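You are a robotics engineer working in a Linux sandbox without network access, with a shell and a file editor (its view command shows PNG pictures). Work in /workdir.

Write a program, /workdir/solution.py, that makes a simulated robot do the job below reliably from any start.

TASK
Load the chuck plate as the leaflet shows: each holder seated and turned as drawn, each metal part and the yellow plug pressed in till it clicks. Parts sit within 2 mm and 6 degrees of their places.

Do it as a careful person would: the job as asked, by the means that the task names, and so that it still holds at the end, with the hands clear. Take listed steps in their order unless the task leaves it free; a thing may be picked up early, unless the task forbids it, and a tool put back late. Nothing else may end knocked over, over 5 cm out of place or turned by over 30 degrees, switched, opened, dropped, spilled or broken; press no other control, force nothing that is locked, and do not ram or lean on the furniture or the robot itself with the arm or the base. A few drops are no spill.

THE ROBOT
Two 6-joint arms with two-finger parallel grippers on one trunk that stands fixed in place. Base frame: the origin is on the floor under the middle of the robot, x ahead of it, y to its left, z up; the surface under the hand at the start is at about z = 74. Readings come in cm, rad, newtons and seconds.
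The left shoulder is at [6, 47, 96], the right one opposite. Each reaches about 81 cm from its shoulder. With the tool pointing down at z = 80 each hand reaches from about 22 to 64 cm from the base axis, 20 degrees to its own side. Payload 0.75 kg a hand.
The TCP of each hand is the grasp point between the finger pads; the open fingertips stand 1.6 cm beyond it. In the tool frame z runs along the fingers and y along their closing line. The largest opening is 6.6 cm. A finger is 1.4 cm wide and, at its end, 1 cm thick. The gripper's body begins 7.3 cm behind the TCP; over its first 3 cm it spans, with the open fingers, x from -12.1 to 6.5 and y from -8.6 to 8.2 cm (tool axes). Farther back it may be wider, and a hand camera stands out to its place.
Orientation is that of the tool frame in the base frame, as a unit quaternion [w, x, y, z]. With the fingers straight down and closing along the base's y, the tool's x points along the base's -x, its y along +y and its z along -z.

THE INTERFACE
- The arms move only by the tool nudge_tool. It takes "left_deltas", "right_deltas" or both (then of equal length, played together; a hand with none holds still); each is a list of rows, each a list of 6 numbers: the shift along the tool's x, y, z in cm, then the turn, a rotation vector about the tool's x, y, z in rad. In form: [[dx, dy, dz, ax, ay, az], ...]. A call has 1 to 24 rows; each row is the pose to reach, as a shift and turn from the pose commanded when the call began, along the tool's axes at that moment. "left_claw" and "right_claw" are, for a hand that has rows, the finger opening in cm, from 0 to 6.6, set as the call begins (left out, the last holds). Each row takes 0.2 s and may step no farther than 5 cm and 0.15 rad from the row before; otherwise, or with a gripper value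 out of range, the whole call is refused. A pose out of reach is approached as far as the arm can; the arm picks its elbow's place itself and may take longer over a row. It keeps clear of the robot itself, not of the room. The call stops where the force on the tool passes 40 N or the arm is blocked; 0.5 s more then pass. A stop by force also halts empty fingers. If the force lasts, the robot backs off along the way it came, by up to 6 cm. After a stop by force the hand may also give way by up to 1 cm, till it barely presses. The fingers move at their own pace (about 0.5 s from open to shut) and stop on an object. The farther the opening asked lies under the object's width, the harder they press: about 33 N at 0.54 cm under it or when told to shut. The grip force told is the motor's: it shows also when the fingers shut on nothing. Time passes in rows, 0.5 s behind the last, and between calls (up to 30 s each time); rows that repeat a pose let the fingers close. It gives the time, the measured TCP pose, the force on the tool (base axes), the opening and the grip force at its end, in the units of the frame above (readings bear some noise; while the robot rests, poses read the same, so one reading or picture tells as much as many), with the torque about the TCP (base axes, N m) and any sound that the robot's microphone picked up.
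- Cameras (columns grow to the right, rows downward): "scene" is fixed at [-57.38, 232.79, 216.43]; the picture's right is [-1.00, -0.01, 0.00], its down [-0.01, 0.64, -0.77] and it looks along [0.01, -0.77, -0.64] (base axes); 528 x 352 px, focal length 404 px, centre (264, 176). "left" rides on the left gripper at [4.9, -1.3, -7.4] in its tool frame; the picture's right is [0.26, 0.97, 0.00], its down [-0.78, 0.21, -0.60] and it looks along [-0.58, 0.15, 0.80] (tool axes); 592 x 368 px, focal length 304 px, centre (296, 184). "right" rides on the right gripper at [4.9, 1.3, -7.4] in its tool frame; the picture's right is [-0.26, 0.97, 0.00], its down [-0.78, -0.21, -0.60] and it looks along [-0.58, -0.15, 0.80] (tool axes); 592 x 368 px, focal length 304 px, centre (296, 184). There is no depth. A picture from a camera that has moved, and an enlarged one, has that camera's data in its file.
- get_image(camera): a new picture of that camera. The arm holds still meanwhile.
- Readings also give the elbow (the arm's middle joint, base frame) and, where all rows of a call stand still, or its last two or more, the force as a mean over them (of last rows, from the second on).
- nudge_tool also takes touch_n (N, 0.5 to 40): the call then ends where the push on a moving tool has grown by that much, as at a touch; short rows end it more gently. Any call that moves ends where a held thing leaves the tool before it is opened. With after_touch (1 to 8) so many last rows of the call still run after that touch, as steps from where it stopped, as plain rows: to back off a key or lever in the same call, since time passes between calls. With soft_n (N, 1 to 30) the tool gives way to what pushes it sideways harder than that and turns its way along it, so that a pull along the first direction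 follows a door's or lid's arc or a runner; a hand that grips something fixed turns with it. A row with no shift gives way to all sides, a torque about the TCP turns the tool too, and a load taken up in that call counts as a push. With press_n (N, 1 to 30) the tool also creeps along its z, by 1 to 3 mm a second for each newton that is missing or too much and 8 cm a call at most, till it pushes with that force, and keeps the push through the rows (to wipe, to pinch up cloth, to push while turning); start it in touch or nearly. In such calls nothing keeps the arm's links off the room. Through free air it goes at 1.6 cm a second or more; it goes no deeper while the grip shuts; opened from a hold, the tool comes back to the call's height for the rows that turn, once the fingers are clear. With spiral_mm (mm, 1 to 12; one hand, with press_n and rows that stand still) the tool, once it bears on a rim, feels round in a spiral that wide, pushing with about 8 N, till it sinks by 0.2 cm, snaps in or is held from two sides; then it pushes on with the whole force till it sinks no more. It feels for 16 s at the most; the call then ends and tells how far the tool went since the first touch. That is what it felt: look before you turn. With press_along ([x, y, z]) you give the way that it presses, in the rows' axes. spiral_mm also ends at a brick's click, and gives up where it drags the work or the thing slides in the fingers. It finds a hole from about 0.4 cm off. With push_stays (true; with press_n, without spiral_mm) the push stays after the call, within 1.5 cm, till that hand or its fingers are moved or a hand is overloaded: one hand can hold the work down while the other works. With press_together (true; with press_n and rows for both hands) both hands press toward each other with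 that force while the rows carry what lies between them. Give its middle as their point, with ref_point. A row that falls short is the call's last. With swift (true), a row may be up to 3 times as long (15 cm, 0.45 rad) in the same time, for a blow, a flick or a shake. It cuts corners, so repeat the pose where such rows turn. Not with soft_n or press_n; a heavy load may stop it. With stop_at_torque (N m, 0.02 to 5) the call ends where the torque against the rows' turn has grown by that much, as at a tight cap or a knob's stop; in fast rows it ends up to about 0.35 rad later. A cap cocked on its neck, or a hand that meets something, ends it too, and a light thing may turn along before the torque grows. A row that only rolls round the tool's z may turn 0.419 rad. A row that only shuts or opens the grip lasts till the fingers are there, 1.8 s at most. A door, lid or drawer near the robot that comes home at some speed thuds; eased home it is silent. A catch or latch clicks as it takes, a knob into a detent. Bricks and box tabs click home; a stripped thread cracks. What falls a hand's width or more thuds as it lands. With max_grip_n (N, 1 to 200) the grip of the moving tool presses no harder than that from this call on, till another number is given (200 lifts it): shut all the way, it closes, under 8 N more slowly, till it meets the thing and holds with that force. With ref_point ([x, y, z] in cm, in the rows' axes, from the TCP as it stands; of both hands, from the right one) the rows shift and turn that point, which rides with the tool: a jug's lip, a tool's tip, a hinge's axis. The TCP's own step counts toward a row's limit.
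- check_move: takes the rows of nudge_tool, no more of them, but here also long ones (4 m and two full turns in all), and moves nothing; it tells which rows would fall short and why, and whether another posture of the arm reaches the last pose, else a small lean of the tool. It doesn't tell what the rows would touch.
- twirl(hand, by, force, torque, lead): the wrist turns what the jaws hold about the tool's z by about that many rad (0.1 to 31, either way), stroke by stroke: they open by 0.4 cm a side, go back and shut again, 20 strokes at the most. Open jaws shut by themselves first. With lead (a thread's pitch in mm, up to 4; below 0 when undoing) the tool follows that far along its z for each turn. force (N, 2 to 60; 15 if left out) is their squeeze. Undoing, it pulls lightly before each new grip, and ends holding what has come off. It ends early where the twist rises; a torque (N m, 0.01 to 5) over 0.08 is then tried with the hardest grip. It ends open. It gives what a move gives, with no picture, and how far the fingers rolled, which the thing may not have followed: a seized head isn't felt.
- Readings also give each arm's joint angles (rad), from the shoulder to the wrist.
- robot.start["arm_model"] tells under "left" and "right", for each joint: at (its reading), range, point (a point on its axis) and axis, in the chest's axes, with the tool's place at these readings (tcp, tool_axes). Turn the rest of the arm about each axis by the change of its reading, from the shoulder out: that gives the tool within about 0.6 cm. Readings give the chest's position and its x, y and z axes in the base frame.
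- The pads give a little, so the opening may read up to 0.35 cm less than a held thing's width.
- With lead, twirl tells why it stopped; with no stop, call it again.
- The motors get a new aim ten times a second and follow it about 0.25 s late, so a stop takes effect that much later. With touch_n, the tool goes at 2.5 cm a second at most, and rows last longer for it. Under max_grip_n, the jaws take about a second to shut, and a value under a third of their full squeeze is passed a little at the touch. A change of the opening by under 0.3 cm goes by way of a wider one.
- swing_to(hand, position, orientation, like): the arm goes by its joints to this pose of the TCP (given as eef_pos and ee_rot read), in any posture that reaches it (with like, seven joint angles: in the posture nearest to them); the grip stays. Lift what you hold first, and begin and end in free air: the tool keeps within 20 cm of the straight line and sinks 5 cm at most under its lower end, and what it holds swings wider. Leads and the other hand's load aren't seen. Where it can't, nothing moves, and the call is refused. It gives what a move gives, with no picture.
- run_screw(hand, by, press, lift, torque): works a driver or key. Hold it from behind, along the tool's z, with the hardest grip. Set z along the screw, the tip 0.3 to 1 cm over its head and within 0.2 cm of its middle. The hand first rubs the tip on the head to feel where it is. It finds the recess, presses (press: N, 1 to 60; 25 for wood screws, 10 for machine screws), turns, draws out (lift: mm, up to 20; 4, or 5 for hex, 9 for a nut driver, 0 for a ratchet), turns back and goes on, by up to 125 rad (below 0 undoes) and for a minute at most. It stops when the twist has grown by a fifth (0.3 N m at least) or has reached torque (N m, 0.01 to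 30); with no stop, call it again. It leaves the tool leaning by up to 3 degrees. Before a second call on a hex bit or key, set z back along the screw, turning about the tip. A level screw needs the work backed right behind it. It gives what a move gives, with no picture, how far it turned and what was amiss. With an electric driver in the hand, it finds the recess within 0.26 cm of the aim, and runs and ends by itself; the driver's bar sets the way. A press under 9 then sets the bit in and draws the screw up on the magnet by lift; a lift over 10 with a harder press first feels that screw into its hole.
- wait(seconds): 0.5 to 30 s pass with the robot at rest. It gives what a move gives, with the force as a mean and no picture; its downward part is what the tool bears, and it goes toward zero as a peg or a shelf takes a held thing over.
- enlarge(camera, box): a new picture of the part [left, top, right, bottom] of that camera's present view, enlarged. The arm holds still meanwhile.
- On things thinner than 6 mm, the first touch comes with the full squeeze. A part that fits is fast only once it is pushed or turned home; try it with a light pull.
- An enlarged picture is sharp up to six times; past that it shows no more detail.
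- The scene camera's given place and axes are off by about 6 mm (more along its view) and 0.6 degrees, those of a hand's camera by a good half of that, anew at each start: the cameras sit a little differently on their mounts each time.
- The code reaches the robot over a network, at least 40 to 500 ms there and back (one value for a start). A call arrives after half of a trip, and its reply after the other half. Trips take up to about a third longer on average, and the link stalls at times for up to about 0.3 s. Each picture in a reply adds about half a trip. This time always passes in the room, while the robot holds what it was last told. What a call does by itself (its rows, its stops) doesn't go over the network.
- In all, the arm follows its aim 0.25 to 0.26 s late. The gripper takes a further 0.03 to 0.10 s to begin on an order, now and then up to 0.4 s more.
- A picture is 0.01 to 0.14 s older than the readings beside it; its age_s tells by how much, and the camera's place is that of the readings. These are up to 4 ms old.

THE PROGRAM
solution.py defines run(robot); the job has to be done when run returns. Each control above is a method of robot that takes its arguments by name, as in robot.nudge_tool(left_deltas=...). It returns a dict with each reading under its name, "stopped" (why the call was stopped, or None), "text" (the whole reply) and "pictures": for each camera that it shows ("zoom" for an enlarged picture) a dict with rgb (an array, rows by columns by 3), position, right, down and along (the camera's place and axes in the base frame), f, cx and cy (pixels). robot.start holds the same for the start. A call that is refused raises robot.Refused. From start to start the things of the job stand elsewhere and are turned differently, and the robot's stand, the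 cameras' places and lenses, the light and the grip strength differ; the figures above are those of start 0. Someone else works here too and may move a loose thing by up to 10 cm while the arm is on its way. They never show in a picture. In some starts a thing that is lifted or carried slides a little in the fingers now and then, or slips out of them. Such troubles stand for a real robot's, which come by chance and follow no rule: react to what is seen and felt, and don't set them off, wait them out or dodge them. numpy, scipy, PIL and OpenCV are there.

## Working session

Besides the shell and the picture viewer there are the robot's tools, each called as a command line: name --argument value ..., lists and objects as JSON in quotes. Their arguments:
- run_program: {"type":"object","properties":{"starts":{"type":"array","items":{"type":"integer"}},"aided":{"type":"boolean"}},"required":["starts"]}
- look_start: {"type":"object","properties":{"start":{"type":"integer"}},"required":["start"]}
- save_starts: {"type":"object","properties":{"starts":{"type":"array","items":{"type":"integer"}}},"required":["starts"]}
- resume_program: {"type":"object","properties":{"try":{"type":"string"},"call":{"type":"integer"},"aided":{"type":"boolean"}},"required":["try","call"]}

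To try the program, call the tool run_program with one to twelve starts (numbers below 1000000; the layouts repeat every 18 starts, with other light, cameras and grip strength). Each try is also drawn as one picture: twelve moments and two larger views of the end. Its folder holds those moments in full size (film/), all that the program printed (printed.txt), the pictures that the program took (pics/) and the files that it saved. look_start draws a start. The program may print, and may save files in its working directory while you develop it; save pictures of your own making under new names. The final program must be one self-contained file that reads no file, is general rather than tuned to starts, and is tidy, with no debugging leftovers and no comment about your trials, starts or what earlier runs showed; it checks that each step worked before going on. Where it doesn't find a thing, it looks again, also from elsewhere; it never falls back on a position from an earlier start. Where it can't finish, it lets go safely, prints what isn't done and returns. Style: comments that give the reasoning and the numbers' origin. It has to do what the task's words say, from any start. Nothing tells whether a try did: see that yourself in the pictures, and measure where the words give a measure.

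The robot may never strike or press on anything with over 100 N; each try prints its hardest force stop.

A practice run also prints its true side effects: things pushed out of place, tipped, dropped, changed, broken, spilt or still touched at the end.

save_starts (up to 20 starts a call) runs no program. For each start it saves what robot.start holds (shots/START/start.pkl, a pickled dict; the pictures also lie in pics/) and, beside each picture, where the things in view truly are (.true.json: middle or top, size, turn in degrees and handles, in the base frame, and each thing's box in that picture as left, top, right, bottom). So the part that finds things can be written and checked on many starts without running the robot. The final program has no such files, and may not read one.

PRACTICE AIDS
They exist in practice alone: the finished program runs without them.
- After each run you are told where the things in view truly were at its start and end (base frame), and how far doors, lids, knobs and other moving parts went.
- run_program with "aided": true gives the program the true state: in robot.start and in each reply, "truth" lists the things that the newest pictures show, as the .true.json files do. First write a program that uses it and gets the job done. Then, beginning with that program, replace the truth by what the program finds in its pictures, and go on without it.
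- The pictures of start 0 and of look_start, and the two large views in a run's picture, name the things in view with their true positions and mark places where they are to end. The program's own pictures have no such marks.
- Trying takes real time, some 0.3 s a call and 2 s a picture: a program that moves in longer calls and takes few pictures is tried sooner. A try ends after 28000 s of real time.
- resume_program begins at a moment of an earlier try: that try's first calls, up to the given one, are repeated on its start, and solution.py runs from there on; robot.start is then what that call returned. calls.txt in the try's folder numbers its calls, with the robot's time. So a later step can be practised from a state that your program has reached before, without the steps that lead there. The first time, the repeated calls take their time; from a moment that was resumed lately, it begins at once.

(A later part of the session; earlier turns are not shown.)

```bash
cd /workdir; cat src/c_arm.py src/d_vision.py
```

```text
# ----------------------------------------------------------------------------------------------
# The arms.  Link lengths and joint ranges are those of robot.start["arm_model"]; the third of
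# its seven joints is fixed and left out.  The wrist is kept bent one way, so that each pose has
# one posture and no move passes the straight wrist, where the forearm would spin.
# ----------------------------------------------------------------------------------------------

UPPER_ARM, FOREARM, HAND = np.array([5.96, 0, 30.0]), 30.0, 19.97
JOINT_AXES = np.array([EZ, EY, EY, EZ, EY, EZ])
# The ranges less a margin for the commands' lead, with elbow and wrist never quite stretched.
JOINTS_LOW = np.array([-2.0, -1.6, 0.42, -2.4, 0.17, -2.95])
JOINTS_HIGH = np.array([2.0, 1.18, 2.7, 2.4, 2.08, 2.95])
OPEN, SQUEEZE = 6.6, 0.8    # the fingers press their hardest from 0.54 cm under a thing's width
BOARD_HEIGHT = 75.0         # the task's table height of 74, and the board's thickness


def links(q):
    """The frames of the six joints and of the tool, in the shoulder's frame."""
    frames, T = [], pose()
    for k, reach in enumerate((0 * EZ, 0 * EZ, UPPER_ARM, 0 * EZ, FOREARM * EZ, 0 * EZ)):
        T = T @ pose(reach, about(JOINT_AXES[k], q[..., k]))
        frames.append(T)
    return frames + [T @ pose(HAND * EZ)]


def joints_for(T):
    """The joint angles that put the tool at T in the shoulder's frame; NaN beyond its reach."""
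    wrist = T[..., :3, 3] - HAND * T[..., :3, 2]
    upper, kink = norm(UPPER_ARM), np.arctan2(UPPER_ARM[0], UPPER_ARM[2])
    bend = (norm(wrist) ** 2 - upper ** 2 - FOREARM ** 2) / (2 * upper * FOREARM)
    elbow = np.arccos(np.clip(bend, -1, 1))
    swing = np.arctan2(wrist[..., 1], wrist[..., 0])
    lean = (np.arctan2(norm(wrist[..., :2]), wrist[..., 2])
            - np.arctan2(FOREARM * np.sin(elbow), upper + FOREARM * np.cos(elbow)))
    M = about(EY, -lean - elbow) @ about(EZ, -swing) @ T[..., :3, :3]
    q = np.stack([swing, lean - kink, elbow + kink, np.arctan2(M[..., 1, 2], M[..., 0, 2]),
                  np.arccos(np.clip(M[..., 2, 2], -1, 1)),
                  np.arctan2(M[..., 2, 1], -M[..., 2, 0])], -1)
    return np.where(np.abs(bend)[..., None] <= 1, q, np.nan)


def jacobians(q):
    """How the elbow, the wrist and the pads move, in m for each rad of each joint."""
    frames = links(q)
    axes = np.stack([T[..., :3, :3] @ axis for T, axis in zip(frames, JOINT_AXES)], -2)
    origins = np.stack([T[..., :3, 3] for T in frames[:6]], -2)
    return [np.cross(axes, T[..., None, :3, 3] - origins) * (np.arange(6) < joints)[:, None] / 100
            for T, joints in ((frames[2], 2), (frames[4], 3), (drawn_back(frames[6], -PAD), 6))]


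def levers(q):
    """The lever, in units of 50 cm, with which the hand's weight bears on each joint."""
    _, wrist, pads = jacobians(q)
    return -(0.43 * wrist + 0.57 * pads)[..., 2] / 0.5


def moments(q, force):
    """The moments on the joints, in N m, of the arm's own weight and of a force at the pads.

    The arm weighs like 8 N at the elbow, 8 N at the wrist and 3.5 N at the pads.
    """
    elbow, wrist, pads = jacobians(q)
    return -(7.9 * elbow + 7.9 * wrist + 3.5 * pads)[..., 2], (pads @ force[..., None])[..., 0]


# Measured from how far the readings trail the commands.  The motors make up for only a part of
# the arm's own weight, and the shoulder's gear has so much friction under load that it cannot
# lift against more than STALL, though it holds and lowers much more.
STIFFNESS = np.array([260, 260, 230, 50, 42, 50])               # N m / rad
UNBALANCED = np.array([0, 0.72, 0.53, 0.55, 0.3, 0])            # share of the own weight
FRICTION = np.array([0.15, 0.3, 0.3, 0.14, 0.18, 0.16]) * DEG
FRICTION_SHARE = np.array([0, 0.36, 0.1, 0.05, 0.05, 0])        # of the moment on the joint
STALL = 11.5                                                    # N m


def burden(q, weight):
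    """The moment on the shoulder, as a share of what it can lift."""
    return sum(moments(q, np.multiply.outer(weight, -EZ)))[..., 1] / STALL


def trail(q, force, ways):
    """How far each joint trails its command; `ways` tells, from -1 to 1, which way it moves."""
    own, outer = moments(q, force)
    band = FRICTION + FRICTION_SHARE * np.abs(own + outer) / STIFFNESS
    return ways * band - (UNBALANCED * own + outer) / STIFFNESS


# The gripper in the tool's frame, as the task gives it and as the other hand's camera shows it.
# A finger's y counts from its pad.
FINGER = [np.vstack([box((-0.4, 0.7), (0, 0.3), (1.65, 1.65)), box((-0.8, 0.9), (0, 1), (0.6, 0.6)),
                     box((-2.1, 1.7), (0.4, 2.5), (-3, -3))]),
          np.vstack([box((-2.1, 1.7), (0.4, 2.5), (-3, -3)), box(2.8, (0.6, 2.6), (-4.4, -4.4)),
                     box(2.2, (0.6, 2.6), (-7.3, -7.3))])]
PALM = [box(3.0, 8.6, (-10.0, -7.3)), box((-12.1, -4), 2.8, (-14.0, -9.0)),
        box((3, 6.5), 2.6, (-9.6, -6.9)), box((-4.5, 3), 3.5, (-22.0, -10.0))]
FINGER_SOLIDS, PALM_SOLIDS = Solids(FINGER), Solids(PALM)
FOREARM_SOLIDS = Solids([box(3.5, 4.0, (-3.0, FOREARM + 3))])
FINGER_SKIN, FOREARM_SKIN = skin(FINGER, 0.7), skin(FOREARM_SOLIDS.corners, 4.0)
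# The palm's front comes close over the tops of tall parts, so its points lie closer together.
PALM_SKIN = np.vstack([[point for point in skin(PALM, 0.85) if point[2] > -9.7],
                       [point for point in skin(PALM, 1.8) if point[2] <= -9.7]])


def finger_frames(opening):
    """The second finger is the first one's mirror image."""
    return [np.diag([1.0, side, 1, 1]) @ pose(EY * opening / 2) for side in (1, -1)]


def read_pose(reply, side):
    w, x, y, z = reply[side + '_ee_rot']
    return pose(reply[side + '_eef_pos'], Rotation.from_quat([x, y, z, w]).as_matrix())


def camera_pose(picture):
    axes = np.c_[picture['right'], picture['down'], picture['along']]
    return pose(picture['position'], Rotation.from_matrix(axes).as_matrix())


class Arm:
    """One arm, and what has been learnt about where its readings are wrong.

    The tool truly lies millimetres and degrees from where it is read.  Each picture of the board
    tells where the camera truly is, and a Kalman filter puts that down to five causes, six
    numbers each: the shoulder's place against the board, an offset of each joint, its sag under
    the hand's weight, its play (which is forgotten as the joint moves on), and the camera's seat.
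    """

    SHOULDER, OFFSET, SAG, PLAY, SEAT = (slice(6 * k, 6 * k + 6) for k in range(5))
    PLAY_SIZE = 0.15 * DEG

    def __init__(self, robot, side):
        start = robot.start
        self.robot, self.side = robot, side
        self.shoulder = pose(np.add(start['chest position'], start['arm_model'][side]['point'][1]))
        self.seat = inverse(read_pose(start, side)) @ camera_pose(start['pictures'][side])
        self.guess = pose(-BOARD_HEIGHT * EZ)       # of the base frame's pose in the board's
        self.load, self.held = None, None           # the thing held, and its pose before the camera
        self.gripped = OPEN                         # the width of what was gripped last
        self.taught = False
        self.strength = 0.96                        # the burden that it is trusted to lift
        self.errors = np.zeros(30)
        # The task gives the errors' sizes: 2 to 6 degrees at the tool, 3.5 mm and 0.35 degrees at
        # the camera's seat.  Shoulder and elbow move the tool by millimetres, so they err less.
        self.spread = np.diag(np.r_[2, 2, 0.3, np.array([0.15, 0.15, 3, 1, 1, 1, 2, 2, 3]) * DEG,
                                    np.array([0, 1, 1, 3, 3, 0]) * DEG + 1e-4, [self.PLAY_SIZE] * 6,
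                                    [0.3] * 3, [0.3 * DEG] * 3] ** 2)
        self.q = None
        self.note(start)
        self.rebase()

    def note(self, reply):
        self.opening = reply[self.side + '_gripper_width']
        self.force = self.guess[:3, :3] @ reply[self.side + '_contact_force']
        q = joints_for(inverse(self.shoulder) @ read_pose(reply, self.side))
        if self.q is not None:
            self.forget_play(np.exp(-np.abs(q - self.q) / 0.3))
        self.q = q

    def rebase(self):
        """At the start and after a stop, the command is known only to lie near the reading."""
        self.wanted, self.push, self.command_doubt = self.q, np.zeros(3), 25.0
        self.command = links(self.q + 0.5 * trail(self.q, -self.weight * EZ, 0))[6]

    @property
    def weight(self):
        return self.load.kind.weight if self.load else 0.0

    def forget_play(self, kept):
        keep = np.ones(30)
        keep[self.PLAY] = kept
        self.errors = keep * self.errors
        self.spread = np.outer(keep, keep) * self.spread + np.diag(1 - keep ** 2) * self.PLAY_SIZE ** 2

    def mount(self, errors=None):
        """The shoulder's frame in the board's."""
        errors = self.errors if errors is None else errors
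        return stepped(self.guess @ self.shoulder, errors[..., self.SHOULDER])

    @property
    def base(self):
        return self.mount() @ inverse(self.shoulder)

    def joint_errors(self, q, errors):
        return errors[..., self.OFFSET] + errors[..., self.PLAY] + errors[..., self.SAG] * levers(q)

    @property
    def posture(self):
        """The true joint angles.  All planning is done in these."""
        return self.q + self.joint_errors(self.q, self.errors)

    @property
    def aim(self):
        """The posture that the arm was last told to take."""
        return self.wanted + self.joint_errors(self.wanted, self.errors)

    @property
    def tool(self):
        return self.tool_at(self.posture)

    @property
    def eye(self):
        """The camera's pose in the tool's frame."""
        return stepped(self.seat, self.errors[self.SEAT])

    @property
    def in_hand(self):
        return self.eye @ self.held

    def tool_at(self, posture):
        return self.mount() @ links(posture)[6]

    def posture_for(self, T):
        return joints_for(inverse(self.mount()) @ T)

    def leeway(self, postures):
        """How far, in rad, each posture is from the nearest limit; below 0 beyond it or out of reach."""
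        read = postures - self.errors[self.OFFSET]
        return np.nan_to_num(np.minimum(read - JOINTS_LOW, JOINTS_HIGH - read).min(-1), nan=-1)

    def camera_model(self):
        """The camera's pose, and how it changes with each of the errors."""
        errors = self.errors + np.vstack([np.zeros(30), 1e-4 * np.eye(30)])
        cameras = (self.mount(errors) @ links(self.q + self.joint_errors(self.q, errors))[6]
                   @ stepped(self.seat, errors[:, self.SEAT]))
        return cameras[0], step_between(cameras[0], cameras[1:]).T / 1e-4

    def camera(self):
        """Where the camera is expected, and the covariance of that."""
        camera, slope = self.camera_model()
        return camera, slope @ self.spread @ slope.T

    def learn(self, camera, covariance):
        before, self.taught = self.errors, True
        for _ in range(3):                  # degrees of error are too much for one linear step
            expected, slope = self.camera_model()
            gain = self.spread @ slope.T @ inverse(slope @ self.spread @ slope.T + covariance)
            self.errors = before + gain @ (step_between(expected, camera)
                                           + slope @ (self.errors - before))
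        self.spread = self.spread - gain @ slope @ self.spread
        self.spread = (self.spread + self.spread.T) / 2

    def fingers(self):
        return [(FINGER_SOLIDS, self.tool @ frame) for frame in finger_frames(self.opening)]

    def parts(self, posture=None):
        """The solids of the hand and the forearm, each with its pose."""
        frames = [self.mount() @ T for T in links(self.posture if posture is None else posture)]
        return [(PALM_SOLIDS, frames[6]), (FOREARM_SOLIDS, frames[2])] + [
            (FINGER_SOLIDS, frames[6] @ frame) for frame in finger_frames(self.opening)]

    def skin(self, postures, opening):
        """Points on the fingers, and on the rest of the arm, for each of the postures."""
        frames = [self.mount() @ T for T in links(postures)]
        fingers = np.vstack([carry(frame, FINGER_SKIN) for frame in finger_frames(opening)])
        return carry(frames[6], fingers), np.concatenate(
            [carry(frames[6], PALM_SKIN), carry(frames[2], FOREARM_SKIN)], -2)

    def nudge(self, postures, rest=0, claw=None, push=None):
        """Passes through the postures, one a row, and stands for `rest` rows at the end.

        Each command leads its joint by the sag and the friction to be expected, and by what it
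        takes to exert `push` (in N; given, even as zero, whenever the hand may touch something).
        Rows count from the last command, so that is kept track of; and after a free move, what
        the joints trail by beyond expectation corrects it.
        """
        wanted = postures - self.joint_errors(postures, self.errors)
        ways = [np.zeros(6)]
        for step in np.diff(np.vstack([self.q, wanted]), axis=0):
            ways.append(np.clip(ways[-1] + step / (0.08 * DEG), -1, 1))
        # The push changes gradually over the rows.
        before, self.push = self.push, np.zeros(3) if push is None else push
        pushes = np.linspace(before, self.push, len(wanted) + 1)[1:]
        force = -self.weight * EZ - pushes @ self.mount()[:3, :3]
        trails = trail(wanted, force, np.array(ways[1:]))
        rows = step_between(pose(), inverse(self.command) @ links(wanted + trails)[6])
        # A change of the lead can make the first step longer than a row may be.
        first = int(max(norm(rows[0, :3]) / 4.5, norm(rows[0, 3:]) / 0.14)) + 1
        rows = np.vstack([np.outer(np.arange(1, first) / first, rows[0]), rows, *rows[[-1] * rest]])
        order = {self.side + '_deltas': rows[:24].round(5).tolist()}
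        if claw is not None:
            order[self.side + '_claw'] = float(claw)
        reply = self.robot.nudge_tool(**order)
        self.note(reply)
        self.wanted, self.command = wanted[-1], self.command @ stepped(pose(), rows[:24][-1])
        MOVED(self, wanted, ways[-1], force, push, reply)
        surprise = step_between(self.command, links(self.q + trails[-1])[6])
        if reply['stopped']:
            self.rebase()
        elif push is None and norm(surprise[:3]) < 1.5 + self.command_doubt / 10:
            gain = self.command_doubt / (self.command_doubt + 1)
            self.command, self.command_doubt = stepped(self.command, gain * surprise), gain + 0.15
        elif push is None:                  # one large surprise may be a touch, but not a series
            self.command_doubt += 15
        return reply


# ----------------------------------------------------------------------------------------------
# Seeing.  The metal things mirror the table and the board, so their colours tell little, but
# their edges are sharp.  A search tries many poses against maps of edges; a fit then draws the
# best ones onto the edges to a fraction of a pixel.
# ----------------------------------------------------------------------------------------------

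DIRECTIONS = 12             # edges are sorted by direction, in steps of 15 degrees
RANDOM = np.random.default_rng(0)


class Picture:
    def __init__(self, data):
        self.rgb, self.focal = data['rgb'], data['f']
        self.centre = np.array([data['cx'], data['cy']]) - 0.5      # pixel 0 spans 0 to 1
        self.size = np.array(self.rgb.shape[1::-1])

    def tone(self):
        """The root of the colours, in which an edge in the shade is as strong as a lit one."""
        return cv2.GaussianBlur(np.sqrt(self.rgb.astype(np.float32) / 255), (0, 0), 0.7)

    def project(self, seen):
        return self.focal * seen[..., :2] / np.maximum(seen[..., 2:], 0.5) + self.centre

    def holds(self, pixels, margin=4):
        return ((pixels > margin) & (pixels < self.size - 1 - margin)).all(-1)


def across_edges(seen, tangents):
    """The normals in the picture of edges given in the camera's frame, scaled by foreshortening."""
    along = tangents[..., :2] - seen[..., :2] * tangents[..., 2:] / np.maximum(seen[..., 2:], 0.5)
    return along[..., ::-1] * [-1, 1]


def direction_of(normals):
    return np.round(np.arctan2(normals[..., 1], normals[..., 0]) / np.pi * DIRECTIONS
                    ).astype(int) % DIRECTIONS


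def first_met(eye, points, screens, swell=-0.03):
    """As Solids.entry, for a list of solids with their poses."""
    share = np.ones(len(points))
    for solids, T in screens:
        back = inverse(T)
        share = np.minimum(share, solids.entry(carry(back, eye), carry(back, points), swell))
    return share


def screens_of(bodies):
    return [(body.shape.solids, body.pose) for body in bodies]


class Shot:
    """The pictures that a hand's camera took from one pose: the whole view, then enlargements."""

    def __init__(self, arm, picture, other_arm):
        self.pictures = [Picture(picture)]
        self.pose, self.covariance = arm.camera()
        # The own fingers ride with the camera, so they are kept in its frame.
        self.fingers = [(solids, inverse(self.pose) @ T) for solids, T in arm.fingers()]
        self.others = other_arm.parts()
        self.maps = {}

    def sees(self, points, screens):
        """Which points nothing hides.  The robot's parts are taken 1.5 mm larger for safety."""
        robot = [(solids, self.pose @ T) for solids, T in self.fingers] + self.others
        eye = self.pose[:3, 3]
        return np.minimum(first_met(eye, points, robot, 0.15), first_met(eye, points, screens)) >= 1

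    def covers(self, points, screens, margin=4):
        """Which points lie in the whole view, with nothing in front of them."""
        seen, whole = carry(inverse(self.pose), points), self.pictures[0]
        covered = (seen[:, 2] > 2) & whole.holds(whole.project(seen), margin)
        covered[covered] = self.sees(points[covered], screens)
        return covered

    def edges(self, body, screens):
        """The numbers of the body's edge points that are in sight in the whole view."""
        some = body.shape.showing(carry(inverse(body.pose), self.pose[:3, 3]))
        return some[self.covers(carry(body.pose, body.shape.points[some]), screens)]

    def edge_map(self, tolerance):
        """For each direction and pixel, how much an edge there speaks for a pose.

        A clear edge within the tolerance counts about 0.7.  The mean of the surroundings is taken
        off, so that print and clutter count no more than a blank, or what the fingers hide.
        """
        if tolerance not in self.maps:
            picture = self.pictures[0]
            tone = picture.tone()
            gx, gy = (cv2.Sobel(tone, -1, *order) / 8 for order in ((1, 0), (0, 1)))
            xx, yy, xy = (gx * gx).sum(2), (gy * gy).sum(2), (gx * gy).sum(2)
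            strength, angle = np.sqrt(xx + yy), np.arctan2(2 * xy, xx - yy) / 2
            # The grain sets the median, and an edge is to stand well above it.
            strength = strength ** 2 / (strength ** 2 + (0.006 + 2 * np.median(strength)) ** 2)
            hidden = np.zeros(tone.shape[:2], np.uint8)
            for solids, T in self.fingers:
                for corners in solids.corners:
                    outline = picture.project(carry(T, corners)).astype(np.int32)
                    cv2.fillConvexPoly(hidden, cv2.convexHull(outline), 1)
            free = 1 - cv2.dilate(hidden, np.ones((15, 15), np.uint8))
            free[[0, -1]] = free[:, [0, -1]] = 0
            reach = cv2.getStructuringElement(cv2.MORPH_ELLIPSE, (2 * tolerance - 1,) * 2)
            layers = []
            for k in range(DIRECTIONS):
                match = free * strength * cv2.pow(np.cos(angle - k * np.pi / DIRECTIONS), 20)
                match = cv2.GaussianBlur(cv2.dilate(match, reach), (0, 0), 0.5 * tolerance)
                layers.append(free * (match - cv2.blur(match, (12 * tolerance + 9,) * 2)))
            self.maps[tolerance] = np.array(layers, np.float16)
        return self.maps[tolerance]

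    def evidence(self, edge_map, points, tangents, shifts):
        """The map's value at each edge point, for each shift of the points: (..., shifts)."""
        picture, back = self.pictures[0], inverse(self.pose)
        seen = carry(back, points).astype(np.float32)
        layer = direction_of(across_edges(seen, tangents @ back[:3, :3].T))
        shifts = (shifts @ back[:3, :3].T).astype(np.float32)
        scale = picture.focal / np.maximum(seen[..., 2:] + shifts[:, 2], 0.5)
        column, row = (np.clip((seen[..., k, None] + shifts[:, k]) * scale
                               + np.float32(picture.centre[k] + 0.5), 0, picture.size[k] - 1
                               ).astype(np.int32) for k in (0, 1))
        width, height = picture.size
        row += (layer * height).astype(np.int32)[..., None]
        return edge_map.take(row * int(width) + column).astype(np.float32)


def nearest_edges(tone, pixels, normals, reach):
    """How far along each normal the picture's edge lies, and how clear it is (0 to 1)."""
    steps = np.arange(-reach - 1, reach + 1.01, 0.5)
    profile = 0
    for aside in (-1.2, 0, 1.2):                     # three parallel lines even out the grain
        at = pixels + aside * normals[:, ::-1] * [-1, 1]
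        at = (at[:, None] + steps[:, None] * normals[:, None]).astype(np.float32)
        profile = profile + cv2.remap(tone, at, None, cv2.INTER_LINEAR,
                                      borderMode=cv2.BORDER_REPLICATE) / 3
    slope = norm(profile[:, 2:] - profile[:, :-2])
    left, middle, right, steps = slope[:, :-2], slope[:, 1:-1], slope[:, 2:], steps[2:-2]
    merit = ((middle >= right) & (middle > left)) * np.minimum(middle, 0.06) * np.exp(
        -(steps / reach) ** 2)
    best = np.arange(len(pixels)), merit.argmax(1)
    peak = 0.25 * (left - right)[best] / np.minimum((left - 2 * middle + right)[best], -1e-6)
    clear = np.clip((middle[best] - 0.006) / 0.03, 0, 1) * (merit[best] > 0)
    return steps[best[1]] + np.clip(peak, -0.25, 0.25), clear


def fit(shots, bodies, free, screens, reaches=(5, 4, 3, 2, 2, 1.5)):
    """Draws the bodies' edges onto those of the shots, by least squares.

    `free` gives the prior covariance of each shot or body that may move.  Each of these gets
    `covariance` (afterwards) and `measured` (by the pictures alone).  Each body gets `seen`, the
    length of its edges in sight over all shots, and `found`, how much of that lies on an edge.
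    """
    slots = {item: slice(6 * k, 6 * k + 6) for k, item in enumerate(free)}
    priors = {item: item.pose for item in free}
    tones = {picture: picture.tone() for shot in shots for picture in shot.pictures}
    for count, reach in enumerate(reaches):
        if count in (0, len(reaches) // 2):
            sight = {(shot, body): shot.edges(body, screens + screens_of(
                [other for other in bodies if other is not body]))
                for shot in shots for body in bodies}
        normal, pull = np.zeros((6 * len(free),) * 2), np.zeros(6 * len(free))
        for body in bodies:
            body.seen = body.found = 1e-6
        for (shot, body), some in sight.items():
            relative = inverse(shot.pose) @ body.pose
            for picture in shot.pictures[::-1]:      # each point counts in its largest picture
                seen = carry(relative, body.shape.points[some])
                inside = picture.holds(picture.project(seen))
                used, seen, some = some[inside], seen[inside], some[~inside]
                if not len(used):
                    continue
                normals = across_edges(seen, body.shape.tangents[used] @ relative[:3, :3].T)
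                lengths, normals = body.shape.lengths[used] * norm(normals), unit(normals)
                pixels_per_cm = picture.focal / seen[:, 2]
                # Roundings and small errors of the shapes take up more pixels in a close view.
                blur = np.sqrt(1 + (np.median(pixels_per_cm) / 30) ** 2)
                offsets, clear = nearest_edges(tones[picture], picture.project(seen), normals,
                                               reach * blur)
                body.seen += lengths.sum()
                body.found += (lengths * np.minimum(2 * clear, 1))[np.abs(offsets) < blur].sum()
                # About eight pixels of an edge make one measurement that is good to half a pixel.
                weights = (clear * np.minimum(lengths * pixels_per_cm / 8, 1) / (0.5 * blur) ** 2
                           / (1 + (offsets / (0.3 * reach * blur)) ** 2))
                slopes = pixels_per_cm[:, None] * np.c_[
                    normals, -(normals * seen[:, :2]).sum(1) / seen[:, 2]] @ shot.pose[:3, :3].T
                points, rows = carry(shot.pose, seen), np.zeros((len(used), len(pull)))
                for item, sign in ((body, 1), (shot, -1)):
                    if item in free:
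                        rows[:, slots[item]] = sign * np.c_[
                            slopes, np.cross(points - item.pose[:3, 3], slopes)]
                normal += rows.T @ (rows * weights[:, None])
                pull += rows.T @ (weights * offsets)
        for item, slot in slots.items():
            item.measured = inverse(normal[slot, slot] + 1e-4 * np.eye(6))
            normal[slot, slot] += inverse(free[item])
            pull[slot] += inverse(free[item]) @ step_between(item.pose, priors[item])
        covariance = inverse(normal)
        for item, slot in slots.items():
            item.pose = stepped(item.pose, (covariance @ pull)[slot])
            item.covariance = covariance[slot, slot]


def home_in(merit, start, covariance, count=1500):
    """The best pose near `start`, by sampling ever more narrowly round the best samples so far."""
    steps, information = RANDOM.multivariate_normal(np.zeros(6), covariance, count), inverse(covariance)
    for shrink, tolerance in ((0.3, 5), (0.2, 5), (0.12, 3), (0.08, 3), (0.04, 2), (0.02, 2)):
        merits = merit(stepped(start, steps), tolerance)
        merits -= 0.01 * np.abs(merits).max() * ((steps @ information) * steps).sum(1) / 2
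        best = steps[np.argsort(-merits)[:count // 60]]
        steps = best[RANDOM.integers(len(best), size=count)] + RANDOM.multivariate_normal(
            np.zeros(6), shrink ** 2 * covariance + 0.2 * np.cov(best.T), count)
        steps[:len(best)] = best
    return stepped(start, best[0])
```

```bash
cd /workdir; cat src/e_search.py; cat dev/log.py; cat dev/d2.py; cat build.sh sum.sh tr.sh
```

```text
# ----------------------------------------------------------------------------------------------
# Searching for things in shots whose cameras are tied to the board.
# ----------------------------------------------------------------------------------------------

TABLE = Solids([box(200, 200, (TABLE_Z - 30, TABLE_Z))])
HALF_TURN = pose(axes=about(EZ, np.pi))     # every loose thing looks and fits the same after this


def grid(*spans):
    return np.array(list(itertools.product(*spans)), float)


def yaws(span=360, step=15):
    return about(EZ, np.arange(0, span, step) * DEG)


# The ways to rest on a flat face: upright, upside down, and on either side.
RESTING = np.vstack([yaws(180), yaws(180) @ about(EX, np.pi),
                     yaws() @ about(EY, np.pi / 2), yaws() @ about(EX, np.pi / 2)])
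# All other ways, as when a thing leans on another.
LEANING = np.vstack([yaws(360, 20) @ about(EY, tilt * DEG) @ spin for tilt in (20, 40, 60, 80, 105)
                     for spin in yaws(180, 22.5)])


def difference(A, B):
    """The distance and the angle between two poses of a loose thing."""
    steps = step_between(A, np.array([B, B @ HALF_TURN]))
    return norm(steps[0, :3]), norm(steps[:, 3:]).min()


def gaps(points, obstacles, within=3.0):
    """The least distance of each set of points from the obstacles, which are solids with poses."""
    columns = np.ascontiguousarray(points.reshape(-1, 3).T, np.float32)
    least = np.full(columns.shape[1], within, np.float32)
    for solids, T in obstacles:
        bounds, back = carry(T, solids.bounds), inverse(T).astype(np.float32)
        some = inside(columns, bounds.min(0) - within, bounds.max(0) + within)
        if len(some):
            least[some] = np.minimum(least[some], solids.gaps(back[:3, :3] @ columns[:, some] + back[:3, 3:], within))
    return least.reshape(points.shape[:-1]).min(-1)


class Search:
    """Looks among those edges in the shots that the known bodies do not account for."""

    def __init__(self, shots, known):
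        self.shots, self.known, self.screens, self.maps = shots, known, screens_of(known), {}

    def know(self, body):
        self.known = self.known + [body]
        self.screens = screens_of(self.known)
        self.maps = {key: self.without([body], *key, layers) for key, layers in self.maps.items()}

    def edge_map(self, shot, tolerance):
        if (shot, tolerance) not in self.maps:
            self.maps[shot, tolerance] = self.without(self.known, shot, tolerance,
                                                      shot.edge_map(tolerance))
        return self.maps[shot, tolerance]

    def without(self, bodies, shot, tolerance, layers):
        """An edge map in which the bodies' own edges count for nothing."""
        whole, layers = shot.pictures[0], layers.copy()
        taken = np.zeros(layers.shape, np.uint8)
        for body in bodies:
            T, some = inverse(shot.pose) @ body.pose, shot.edges(body, self.screens)
            seen, tangents = carry(T, body.shape.points[some]), body.shape.tangents[some] @ T[:3, :3].T
            layer = direction_of(across_edges(seen, tangents))
            for share, beside in itertools.product((-1 / 3, 0, 1 / 3), (-1, 0, 1)):
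                pixels = whole.project(seen + share * body.shape.lengths[some, None] * tangents)
                column, row = np.clip(pixels.round().astype(int), 0, whole.size - 1).T
                taken[(layer + beside) % DIRECTIONS, row, column] = 1
        reach = cv2.getStructuringElement(cv2.MORPH_ELLIPSE, (2 * tolerance + 3,) * 2)
        taken = np.array([cv2.dilate(layer, reach) for layer in taken], bool)
        layers[taken] = np.minimum(layers[taken], 0)
        return layers

    def ground(self, places):
        """The points on the table, or on what is known to stand on it, below the places."""
        places = places * [1, 1, 0] + TABLE_Z * EZ
        above = places.mean(0) + 2000 * EZ
        return places + np.outer(1 - first_met(above, places, self.screens, 0), 2000 * EZ)

    def sweep(self, shape, turns, places, count, tile=8.0):
        """Tries the shape in each turn on each place; yields the best poses, spot by spot."""
        rises = -(shape.corners @ turns[:, 2].T).min(0)
        merits = np.zeros((len(turns), len(places)), np.float32)
        tiles = np.floor(places[:, :2] / tile) @ [1000, 1]
        for shot in self.shots:
            covered = shot.covers(places + 8 * EZ, self.screens, -20) | shot.covers(places + 2 * EZ, self.screens)
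            for number in np.unique(tiles[covered]):
                some = covered & (tiles == number)
                middle = places[some].mean(0)
                eyes = (shot.pose[:3, 3] - middle - 3 * EZ) @ turns
                picked, lengths = shape.sketch(eyes, 40)
                points = carry(pose(middle + np.outer(rises, EZ), turns), shape.points[picked])
                merits[:, some] += lengths[:, None] * shot.evidence(
                    self.edge_map(shot, 5), points, shape.tangents[picked] @ turns.swapaxes(1, 2),
                    places[some] - middle).sum(1)
        for _ in range(count):
            near = np.nonzero(norm((places - places[merits.max(0).argmax()])[:, :2]) < 2.5)[0]
            rivals = []
            for k in np.argsort(-merits[:, near].max(1))[:40]:
                guess = pose(places[near[merits[k, near].argmax()]] + rises[k] * EZ, turns[k])
                if len(rivals) < 4 and all(difference(guess, T)[1] > 35 * DEG for T in rivals):
                    rivals.append(guess)
            merits[:, near] = -np.inf
            yield rivals

    def merit(self, shape, near):
        """A function that rates poses close to `near`."""
        views = []
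        for shot in self.shots:
            [some], [length] = shape.sketch(carry(inverse(near), shot.pose[None, :3, 3]), 60)
            some = some[shot.covers(carry(near, shape.points[some]), self.screens)]
            if len(some) > 6:
                views.append((shot, shape.points[some], shape.tangents[some], length))
        # The mean over all edges in sight, but a few cm of them cannot make it high.
        total = 20 + sum(length * len(points) for _, points, _, length in views)
        return lambda poses, tolerance: sum((length / total * shot.evidence(
            self.edge_map(shot, tolerance), carry(poses, points),
            tangents @ poses[:, :3, :3].swapaxes(1, 2), np.zeros((1, 3))).sum((1, 2))
            for shot, points, tangents, length in views), np.zeros(len(poses)))

    def refine(self, shape, guess, spread):
        """A body at the best pose near the guess, with its merit."""
        body = Body(shape, home_in(self.merit(shape, guess), guess, spread, 360))
        fit(self.shots, [body], {body: spread / 3}, self.screens, (3, 2, 2, 1.5))
        body.merit = self.merit(shape, body.pose)(body.pose[None], 2)[0]
        return body

    def colour(self, shape, at):
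        """The median colour of a shape's faces over all shots."""
        colours, inner = [np.zeros((1, 3))], carry(at, 0.75 * shape.points[::4])
        for shot in self.shots:
            whole, seen = shot.pictures[0], inner[shot.covers(inner, self.screens)]
            column, row = whole.project(carry(inverse(shot.pose), seen)).round().astype(int).T
            colours.append(whole.rgb[row, column])
        return np.median(np.vstack(colours), axis=0)

    def gap(self, kind, at):
        """How far a thing floats over its footing.  The board's solids lack their bores."""
        points = carry(at, kind.skin)
        points = points[norm((points[:, None] - BORES)[..., :2]).min(1) > 1.2]
        return gaps(points, self.screens + [(TABLE, pose())])

    def best_of(self, kind, guesses):
        """The thing that the guesses lead to, if its edges, colour and footing all agree."""
        shape, flat, loose = kind.shape, doubt([0.5, 0.5, 0.1], [1, 1, 8]), doubt(0.4, 7)
        bodies = [self.refine(shape, guess, flat if np.abs(guess[2, :3]).max() > 0.999 else loose)
                  for guess in guesses
                  if self.gap(kind, guess) > -2 and kind.coloured(self.colour(shape, guess))]
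        if not bodies or max(body.merit for body in bodies) < 0.12:
            return None
        # A holder looks much the same a quarter turn on, and a part upside down.
        twin = about(EZ, np.pi / 2) if kind is HOLDER else about(EX, np.pi)
        for axes, spread in ((np.eye(3), loose), (twin, loose / 9), (np.eye(3), loose)):
            best = max(bodies, key=lambda body: body.merit)
            bodies.append(self.refine(shape, best.pose @ pose(axes=axes), spread))
        best = max(bodies, key=lambda body: body.merit)
        best.kind = kind
        DEBUG(self, best)
        # True matches have a merit of 0.24 or more and about 0.75 of their edges found.
        if (best.merit > 0.2 and best.found > max(0.62 * best.seen, 30)
                and abs(self.gap(kind, best.pose)) < 0.6
                and kind.coloured(self.colour(shape, best.pose))):
            return best

    def busy_spots(self, places, count):
        """The places above which most edges are left unexplained."""
        points, total, views = places + 4 * EZ, 0, 1
        for shot in self.shots:
            whole = shot.pictures[0]
            busy = cv2.blur((self.edge_map(shot, 2) > 0.35).mean(0), (25, 25)).clip(0)
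            pixels = whole.project(carry(inverse(shot.pose), points)).round().astype(int)
            column, row = np.clip(pixels, 0, whole.size - 1).T
            covered = shot.covers(points, self.screens)
            total, views = total + covered * np.sqrt(busy[row, column]), views + covered
        merits = total / views * (gaps(points[:, None], self.screens) > 2)
        for _ in range(count):
            spot = places[merits.argmax()]
            merits[norm((places - spot)[:, :2]) < 5] = -1
            yield spot

    def sockets(self, kind):
        """Yields the likeliest pose in a bore or a holder, where a sweep would pass it over."""
        if kind in SEATS:
            groups = [pose(bore + SEATS[kind] * EZ, yaws(180)) for bore in BORES]
        else:
            groups = [in_holder(kind, body.pose[None]) for body in self.known if body.kind is HOLDER]
        rated = [(merit, T) for poses in groups
                 for merit, T in zip(self.merit(kind.shape, poses[0])(poses, 3), poses)]
        yield [T for merit, T in sorted(rated, key=lambda pair: -pair[0])[:1] if merit > 0.15]

    def things(self, wanted, places):
        """Finds as many as it can of the wanted things, a list of kinds: first at rest, then leaning."""
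        wanted, found = list(wanted), []

        def gather(guess):
            for kind in sorted(set(wanted), key=KINDS.index):
                for guesses in guess(kind):
                    body = self.best_of(kind, guesses)
                    if body:
                        self.know(body)
                        found.append(body)
                        wanted.remove(kind)
                    if kind not in wanted:
                        break

        gather(lambda kind: self.sweep(kind.shape, RESTING, self.ground(places), 10))
        for _ in range(len(wanted)):
            gather(self.sockets)
        steps, turns = np.arange(-3, 3.1), np.vstack([RESTING, LEANING])
        for x, y, _ in self.busy_spots(places, 6) if wanted else ():
            near = grid(x + steps, y + steps, [TABLE_Z, 0, 1.5, 3, 4.9])
            gather(lambda kind: self.sweep(kind.shape, turns, near, 1))
        return found

    def leaflet(self, shape):
        """The leaflet's stand behind the board, or None."""
        places = grid(np.arange(22, 50.0), np.arange(-30, 31.0), [TABLE_Z])
        guesses = self.sweep(shape, about(EZ, np.arange(-40, 41, 2) * DEG), places, 3)
        best = max((self.refine(shape, rivals[0], doubt([0.7, 0.7, 0.05], [0.3, 0.3, 1.5]))
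                    for rivals in guesses), key=lambda body: body.merit)
        DEBUG(self, best)
        return best if best.found > max(0.5 * best.seen, 50) else None


def slit_faces(at):
    """Points on the slit block's two broad faces: (face, half, across, along)."""
    points = grid([1, -1], [1, -1], np.arange(-1.8, 1.9, 0.12), np.arange(0.3, 4.8, 0.1))
    points = np.c_[points[:, 0] * (PART_X + 0.05), points[:, 2], points[:, 1] * points[:, 3]]
    return carry(at, points).reshape(2, 2, 31, -1, 3)


def slit_marks(shot, at, screens):
    """How strongly the upper and the lower half of the block show stripes at the slits' pitch."""
    face = slit_faces(at)[int(carry(inverse(at), shot.pose[:3, 3])[0] < 0)]
    if not shot.covers(face.reshape(-1, 3), screens).all():
        return np.zeros(2)
    seen = carry(inverse(shot.pose), face.reshape(62, -1, 3))
    picture = [picture for picture in shot.pictures if picture.holds(picture.project(seen)).all()][-1]
    values = cv2.remap(picture.tone(), picture.project(seen).astype(np.float32), None, cv2.INTER_LINEAR)
    # Differences along the block take out its shading, and the window its ends.
    slopes = np.diff(values.reshape(2, 31, -1, 3).mean((1, 3)))
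    wave = np.exp(2j * np.pi * 0.1 / SLIT_PITCH * np.arange(slopes.shape[1]))
    return np.abs(slopes @ (wave * np.hanning(len(wave)))) ** 2


def DEBUG(*a): pass
def NOTE(*a): pass
def MOVED(*a): pass
def SAW(*a): pass
def CHECKPOINT(*a): pass
def PLANNED(*a): pass



import pickle, time, os
LOG=[]; MOVES=[]; FLOG=open('trace.txt','w',buffering=1); CLOCK=[0]
np.set_printoptions(precision=2,suppress=True,linewidth=200)
def fmt(a):
    if isinstance(a,np.ndarray) and a.shape==(6,): return '[%.2f %.2f %.2f|%.1f %.1f %.1f]'%(*a[:3],*(a[3:]/DEG))
    if isinstance(a,(float,np.floating)): return '%.2f'%a
    return str(a)
def NOTE(*a): print('#%d'%len(LOG),*map(fmt,a),file=FLOG)
def MOVED(arm,wanted,ways,force,push,reply):
    MOVES.append(dict(n=len(LOG),side=arm.side,q=arm.q,wanted=wanted,ways=ways,force=force[-1],push=push,cmd=arm.command,load=arm.load and arm.load.kind.name,stop=reply['stopped'],F=reply[arm.side+'_contact_force'],doubt=arm.command_doubt))
    NOTE('   mv',arm.side[0],len(wanted),'t%.0f'%reply['clock'],'q',arm.q[[1,2,4]],'off',step_between(arm.tool_at(arm.aim),arm.tool),'F',(about(EZ,-arm.q[0])@reply[arm.side+'_contact_force']).round(0),'b%.2f'%burden(arm.q,arm.weight),'w',arm.opening,'' if push is None else push)
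class Tap:
    """wraps the robot, logging everything"""
    def __init__(s,robot,start=None): s.r=robot; s.start=start or robot.start; s.Refused=robot.Refused
    def __getattr__(s,name):
        f=getattr(s.r,name)
        def g(**k):
            r=f(**k); LOG.append(name); s.last=r
            if name=='nudge_tool':
                other=[l for l in r['text'].split('\n') if not l.startswith(('left_','right_','chest','clock','left joints','right joints','stops so far'))]
                if other: NOTE('  TEXT',' '.join(other)[:400])
            return r
        return g
def dump(extra=None): pickle.dump((MOVES,extra),open('moves.pkl','wb'))
def SAW(tag,shot,bodies):
    for n,p in enumerate(shot.pictures):
        im=np.ascontiguousarray((255*(p.rgb[:,:,::-1]/255.)**0.8).astype(np.uint8)); keep=shot.fingers; shot.fingers=keep[:2]
        for b,c in zip(bodies,itertools.cycle([(0,0,255),(0,255,0),(255,0,255),(255,255,0),(0,255,255),(255,128,0)])):
            some=shot.edges(b,screens_of([o for o in bodies if o is not b]))
            for u,v in p.project(carry(inverse(shot.pose)@b.pose,b.shape.points[some])):
                if 0<=u<im.shape[1]-1 and 0<=v<im.shape[0]-1: im[int(v+.5),int(u+.5)]=c
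        shot.fingers=keep; cv2.imwrite('v%03d_%s%d.jpg'%(len(LOG),tag,n),cv2.rotate(im,cv2.ROTATE_180),[cv2.IMWRITE_JPEG_QUALITY,92])
def descr(p):
    th=p.thing; at=th.pose; out=[]
    for a,G,w,use,to,last in p.legs:
        l=[np.arccos(-(T@G)[2,2])/DEG for T in (at,to)]; q=[a.posture_for(T@G) for T in (at,to)]; b=[burden(x,th.kind.weight*(use!=DRAG)) for x in q]; at=to
        mk='' if use==REGULAR else ' %s%s'%(['','MK','DRAG','HELD'][int(use)],drawn_back(G,-PAD)[:3,3].round(1))
        out.append('%s%.1f%s %.0f>%.0f b%.2f>%.2f e%.2f>%.2f@%.0f,%.0f%s'%(a.side[0],w,mk,*l,*b,q[0][2],q[1][2],*to[:2,3],'' if last else 'U' if to[2,2]>.9 else 'L'))
    return '%s %.1f [%s]'%(th.kind.name[-4:],p.cost,'; '.join(out))
def PLANNED(p): NOTE('PLAN',descr(p))
def CHECKPOINT(job):
    NOTE('CHECKPOINT','cpu %.0f'%time.process_time()); cell=job.cell; ix=lambda b:None if b is None else cell.things.index(b); G=sum(STEPS,[])
    pickle.dump(dict(start=cell.robot.start,calls=len(LOG),arms=[({k:v for k,v in a.__dict__.items() if k not in('robot','load')},ix(a.load)) for a in cell.arms],leaflet=cell.leaflet and cell.leaflet.pose,things=[(b.kind.name,b.pose) for b in cell.things],reached=[G.index(k) for k in job.reached],fitted={G.index(k):ix(b) for k,b in job.fitted.items()}),open(f'cp_{len(LOG)}.pkl','wb'))
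def restore(robot,path):
    D=pickle.load(open(path,'rb')); job=Job(Tap(robot,D['start'])); cell=job.cell; KN={k.name:k for k in KINDS}; LOG.extend([None]*D['calls']); G=sum(STEPS,[])
    cell.things=[Body(KN[n].shape,p,KN[n]) for n,p in D['things']]; cell.leaflet=Body(leaflet_shape(),D['leaflet']); cell.surveyed=True
    for a,(d,l) in zip(cell.arms,D['arms']): a.__dict__.update(d); a.load=None if l is None else cell.things[l]
    job.reached={G[k] for k in D.get('reached',D['fitted'])}; job.note_fitted()
    return job
_print=print
def print(*a,**k):
    _print(*a,**k)
    if 'file' not in k: _print('#%d PRINT'%len(LOG),*a,file=FLOG)
RESUME=None
_run=run
def run(robot):
    try:
        if not RESUME: return _run(Tap(robot))
        job=restore(robot,RESUME); job.cell.find_board=lambda:None; ts=job.take_stock
        job.take_stock=lambda shots=():None if shots else ts()
        job.work(); job.finish()
    finally: dump(); NOTE('END cpu %.0f'%time.process_time())
exec(open('dev/prod.py').read()); exec(open('dev/data.py').read())
board=Body(board_shape(),pose()); LF=leaflet_shape()
def DEBUG(S,b):
    n,c,y,tl=min(T,key=lambda r:norm(r[1]-b.pose[:3,3]))
    if b.kind is None:
        n,c,y,tl=[r for r in T if r[0]=='leaflet'][0]; print('  leaflet m %.2f f %.0f r %.2f'%(b.merit,b.found,b.found/b.seen),carry(inverse(b.pose),c).round(1),'dyaw %.0f'%(np.arctan2(b.pose[1,0],b.pose[0,0])/DEG-90-y)); return
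    d=norm(c-b.pose[:3,3]); ok=d<.4 and n in b.kind.name
    if not ok or b.merit<.29 or b.found/b.seen<.68 or '-v' in sys.argv:
      print('  ',b.kind.name,'OK' if ok else 'FALSE','m %.2f f %.0f r %.2f'%(b.merit,b.found,b.found/b.seen),S.colour(b.shape,b.pose).astype(int),'gap %.2f d %.2f'%(S.gap(b.kind,b.pose),d),n,'dyaw %.0f'%((np.arctan2(b.pose[1,0],b.pose[0,0])/DEG-y+90)%180-90),'tilt %.0f/%d'%(np.arccos(b.pose[2,2])/DEG,tl))
for k in [int(a) for a in sys.argv[1:] if a!='-v']:
    shots,T,P,X=survey_data(k); t=time.time()
    S=Search(shots,[board]); L=S.leaflet(LF)
    if L: S.know(L)
    F=S.things([k_ for k_ in KINDS for _ in range(k_.count)],grid(np.arange(-12,37.),np.arange(-50,42.),[0]))
    bad=[]
    for b in F:
        n,c,y,tl=min(T,key=lambda r:norm(r[1]-b.pose[:3,3])); tilt=np.arccos(b.pose[2,2])/DEG
        if b.kind is SLIT_BLOCK: tilt=min(tilt,180-tilt)
        if norm(c-b.pose[:3,3])>.4 or n not in b.kind.name or abs(tilt-tl)>5 or (tl==0 and n!='plug' and abs((np.arctan2(b.pose[1,0],b.pose[0,0])/DEG-y+90)%180-90)>4): bad.append(b.kind.name)
    print(k,'found',len(F),'bad',bad,'t %.0f'%(time.time()-t),flush=True)
    pickle.dump(([(b.kind.name,b.pose) for b in F],L and L.pose,P),open(f'tmp/found{k}.pkl','wb'))
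#!/bin/bash
# usage: build.sh [extra files appended]  -> solution.py
cat src/*.py "$@" > solution.py
#!/bin/bash
# condensed view of a trace
grep "PLAN\| laid \| eased \| sink \|placed\|RESTS\|PRINT\|STOPPED\|END" $1/trace.txt | sed 's/: the force on the tool.*//' | awk '/PLAN/{printf "\n%s",$0; nl=1; next} /sink/{gsub(/\[/,"");split($6,a,"|"); if(nl)printf "\n    "; nl=0; printf "%s:%s ",$3,a[1]; next} {printf "\n   %s",$0; nl=1}' | cut -c1-220; echo
#!/bin/bash
# tr.sh run from to [all]
awk -F'[# ]' -v a=$2 -v b=$3 '$2>=a && $2<=b' runs/$1/trace.txt | if [ -n "$4" ]; then cat; else grep -v " reg \| refit "; fi | sed 's/: the force on the tool.*//' | cut -c1-175
```

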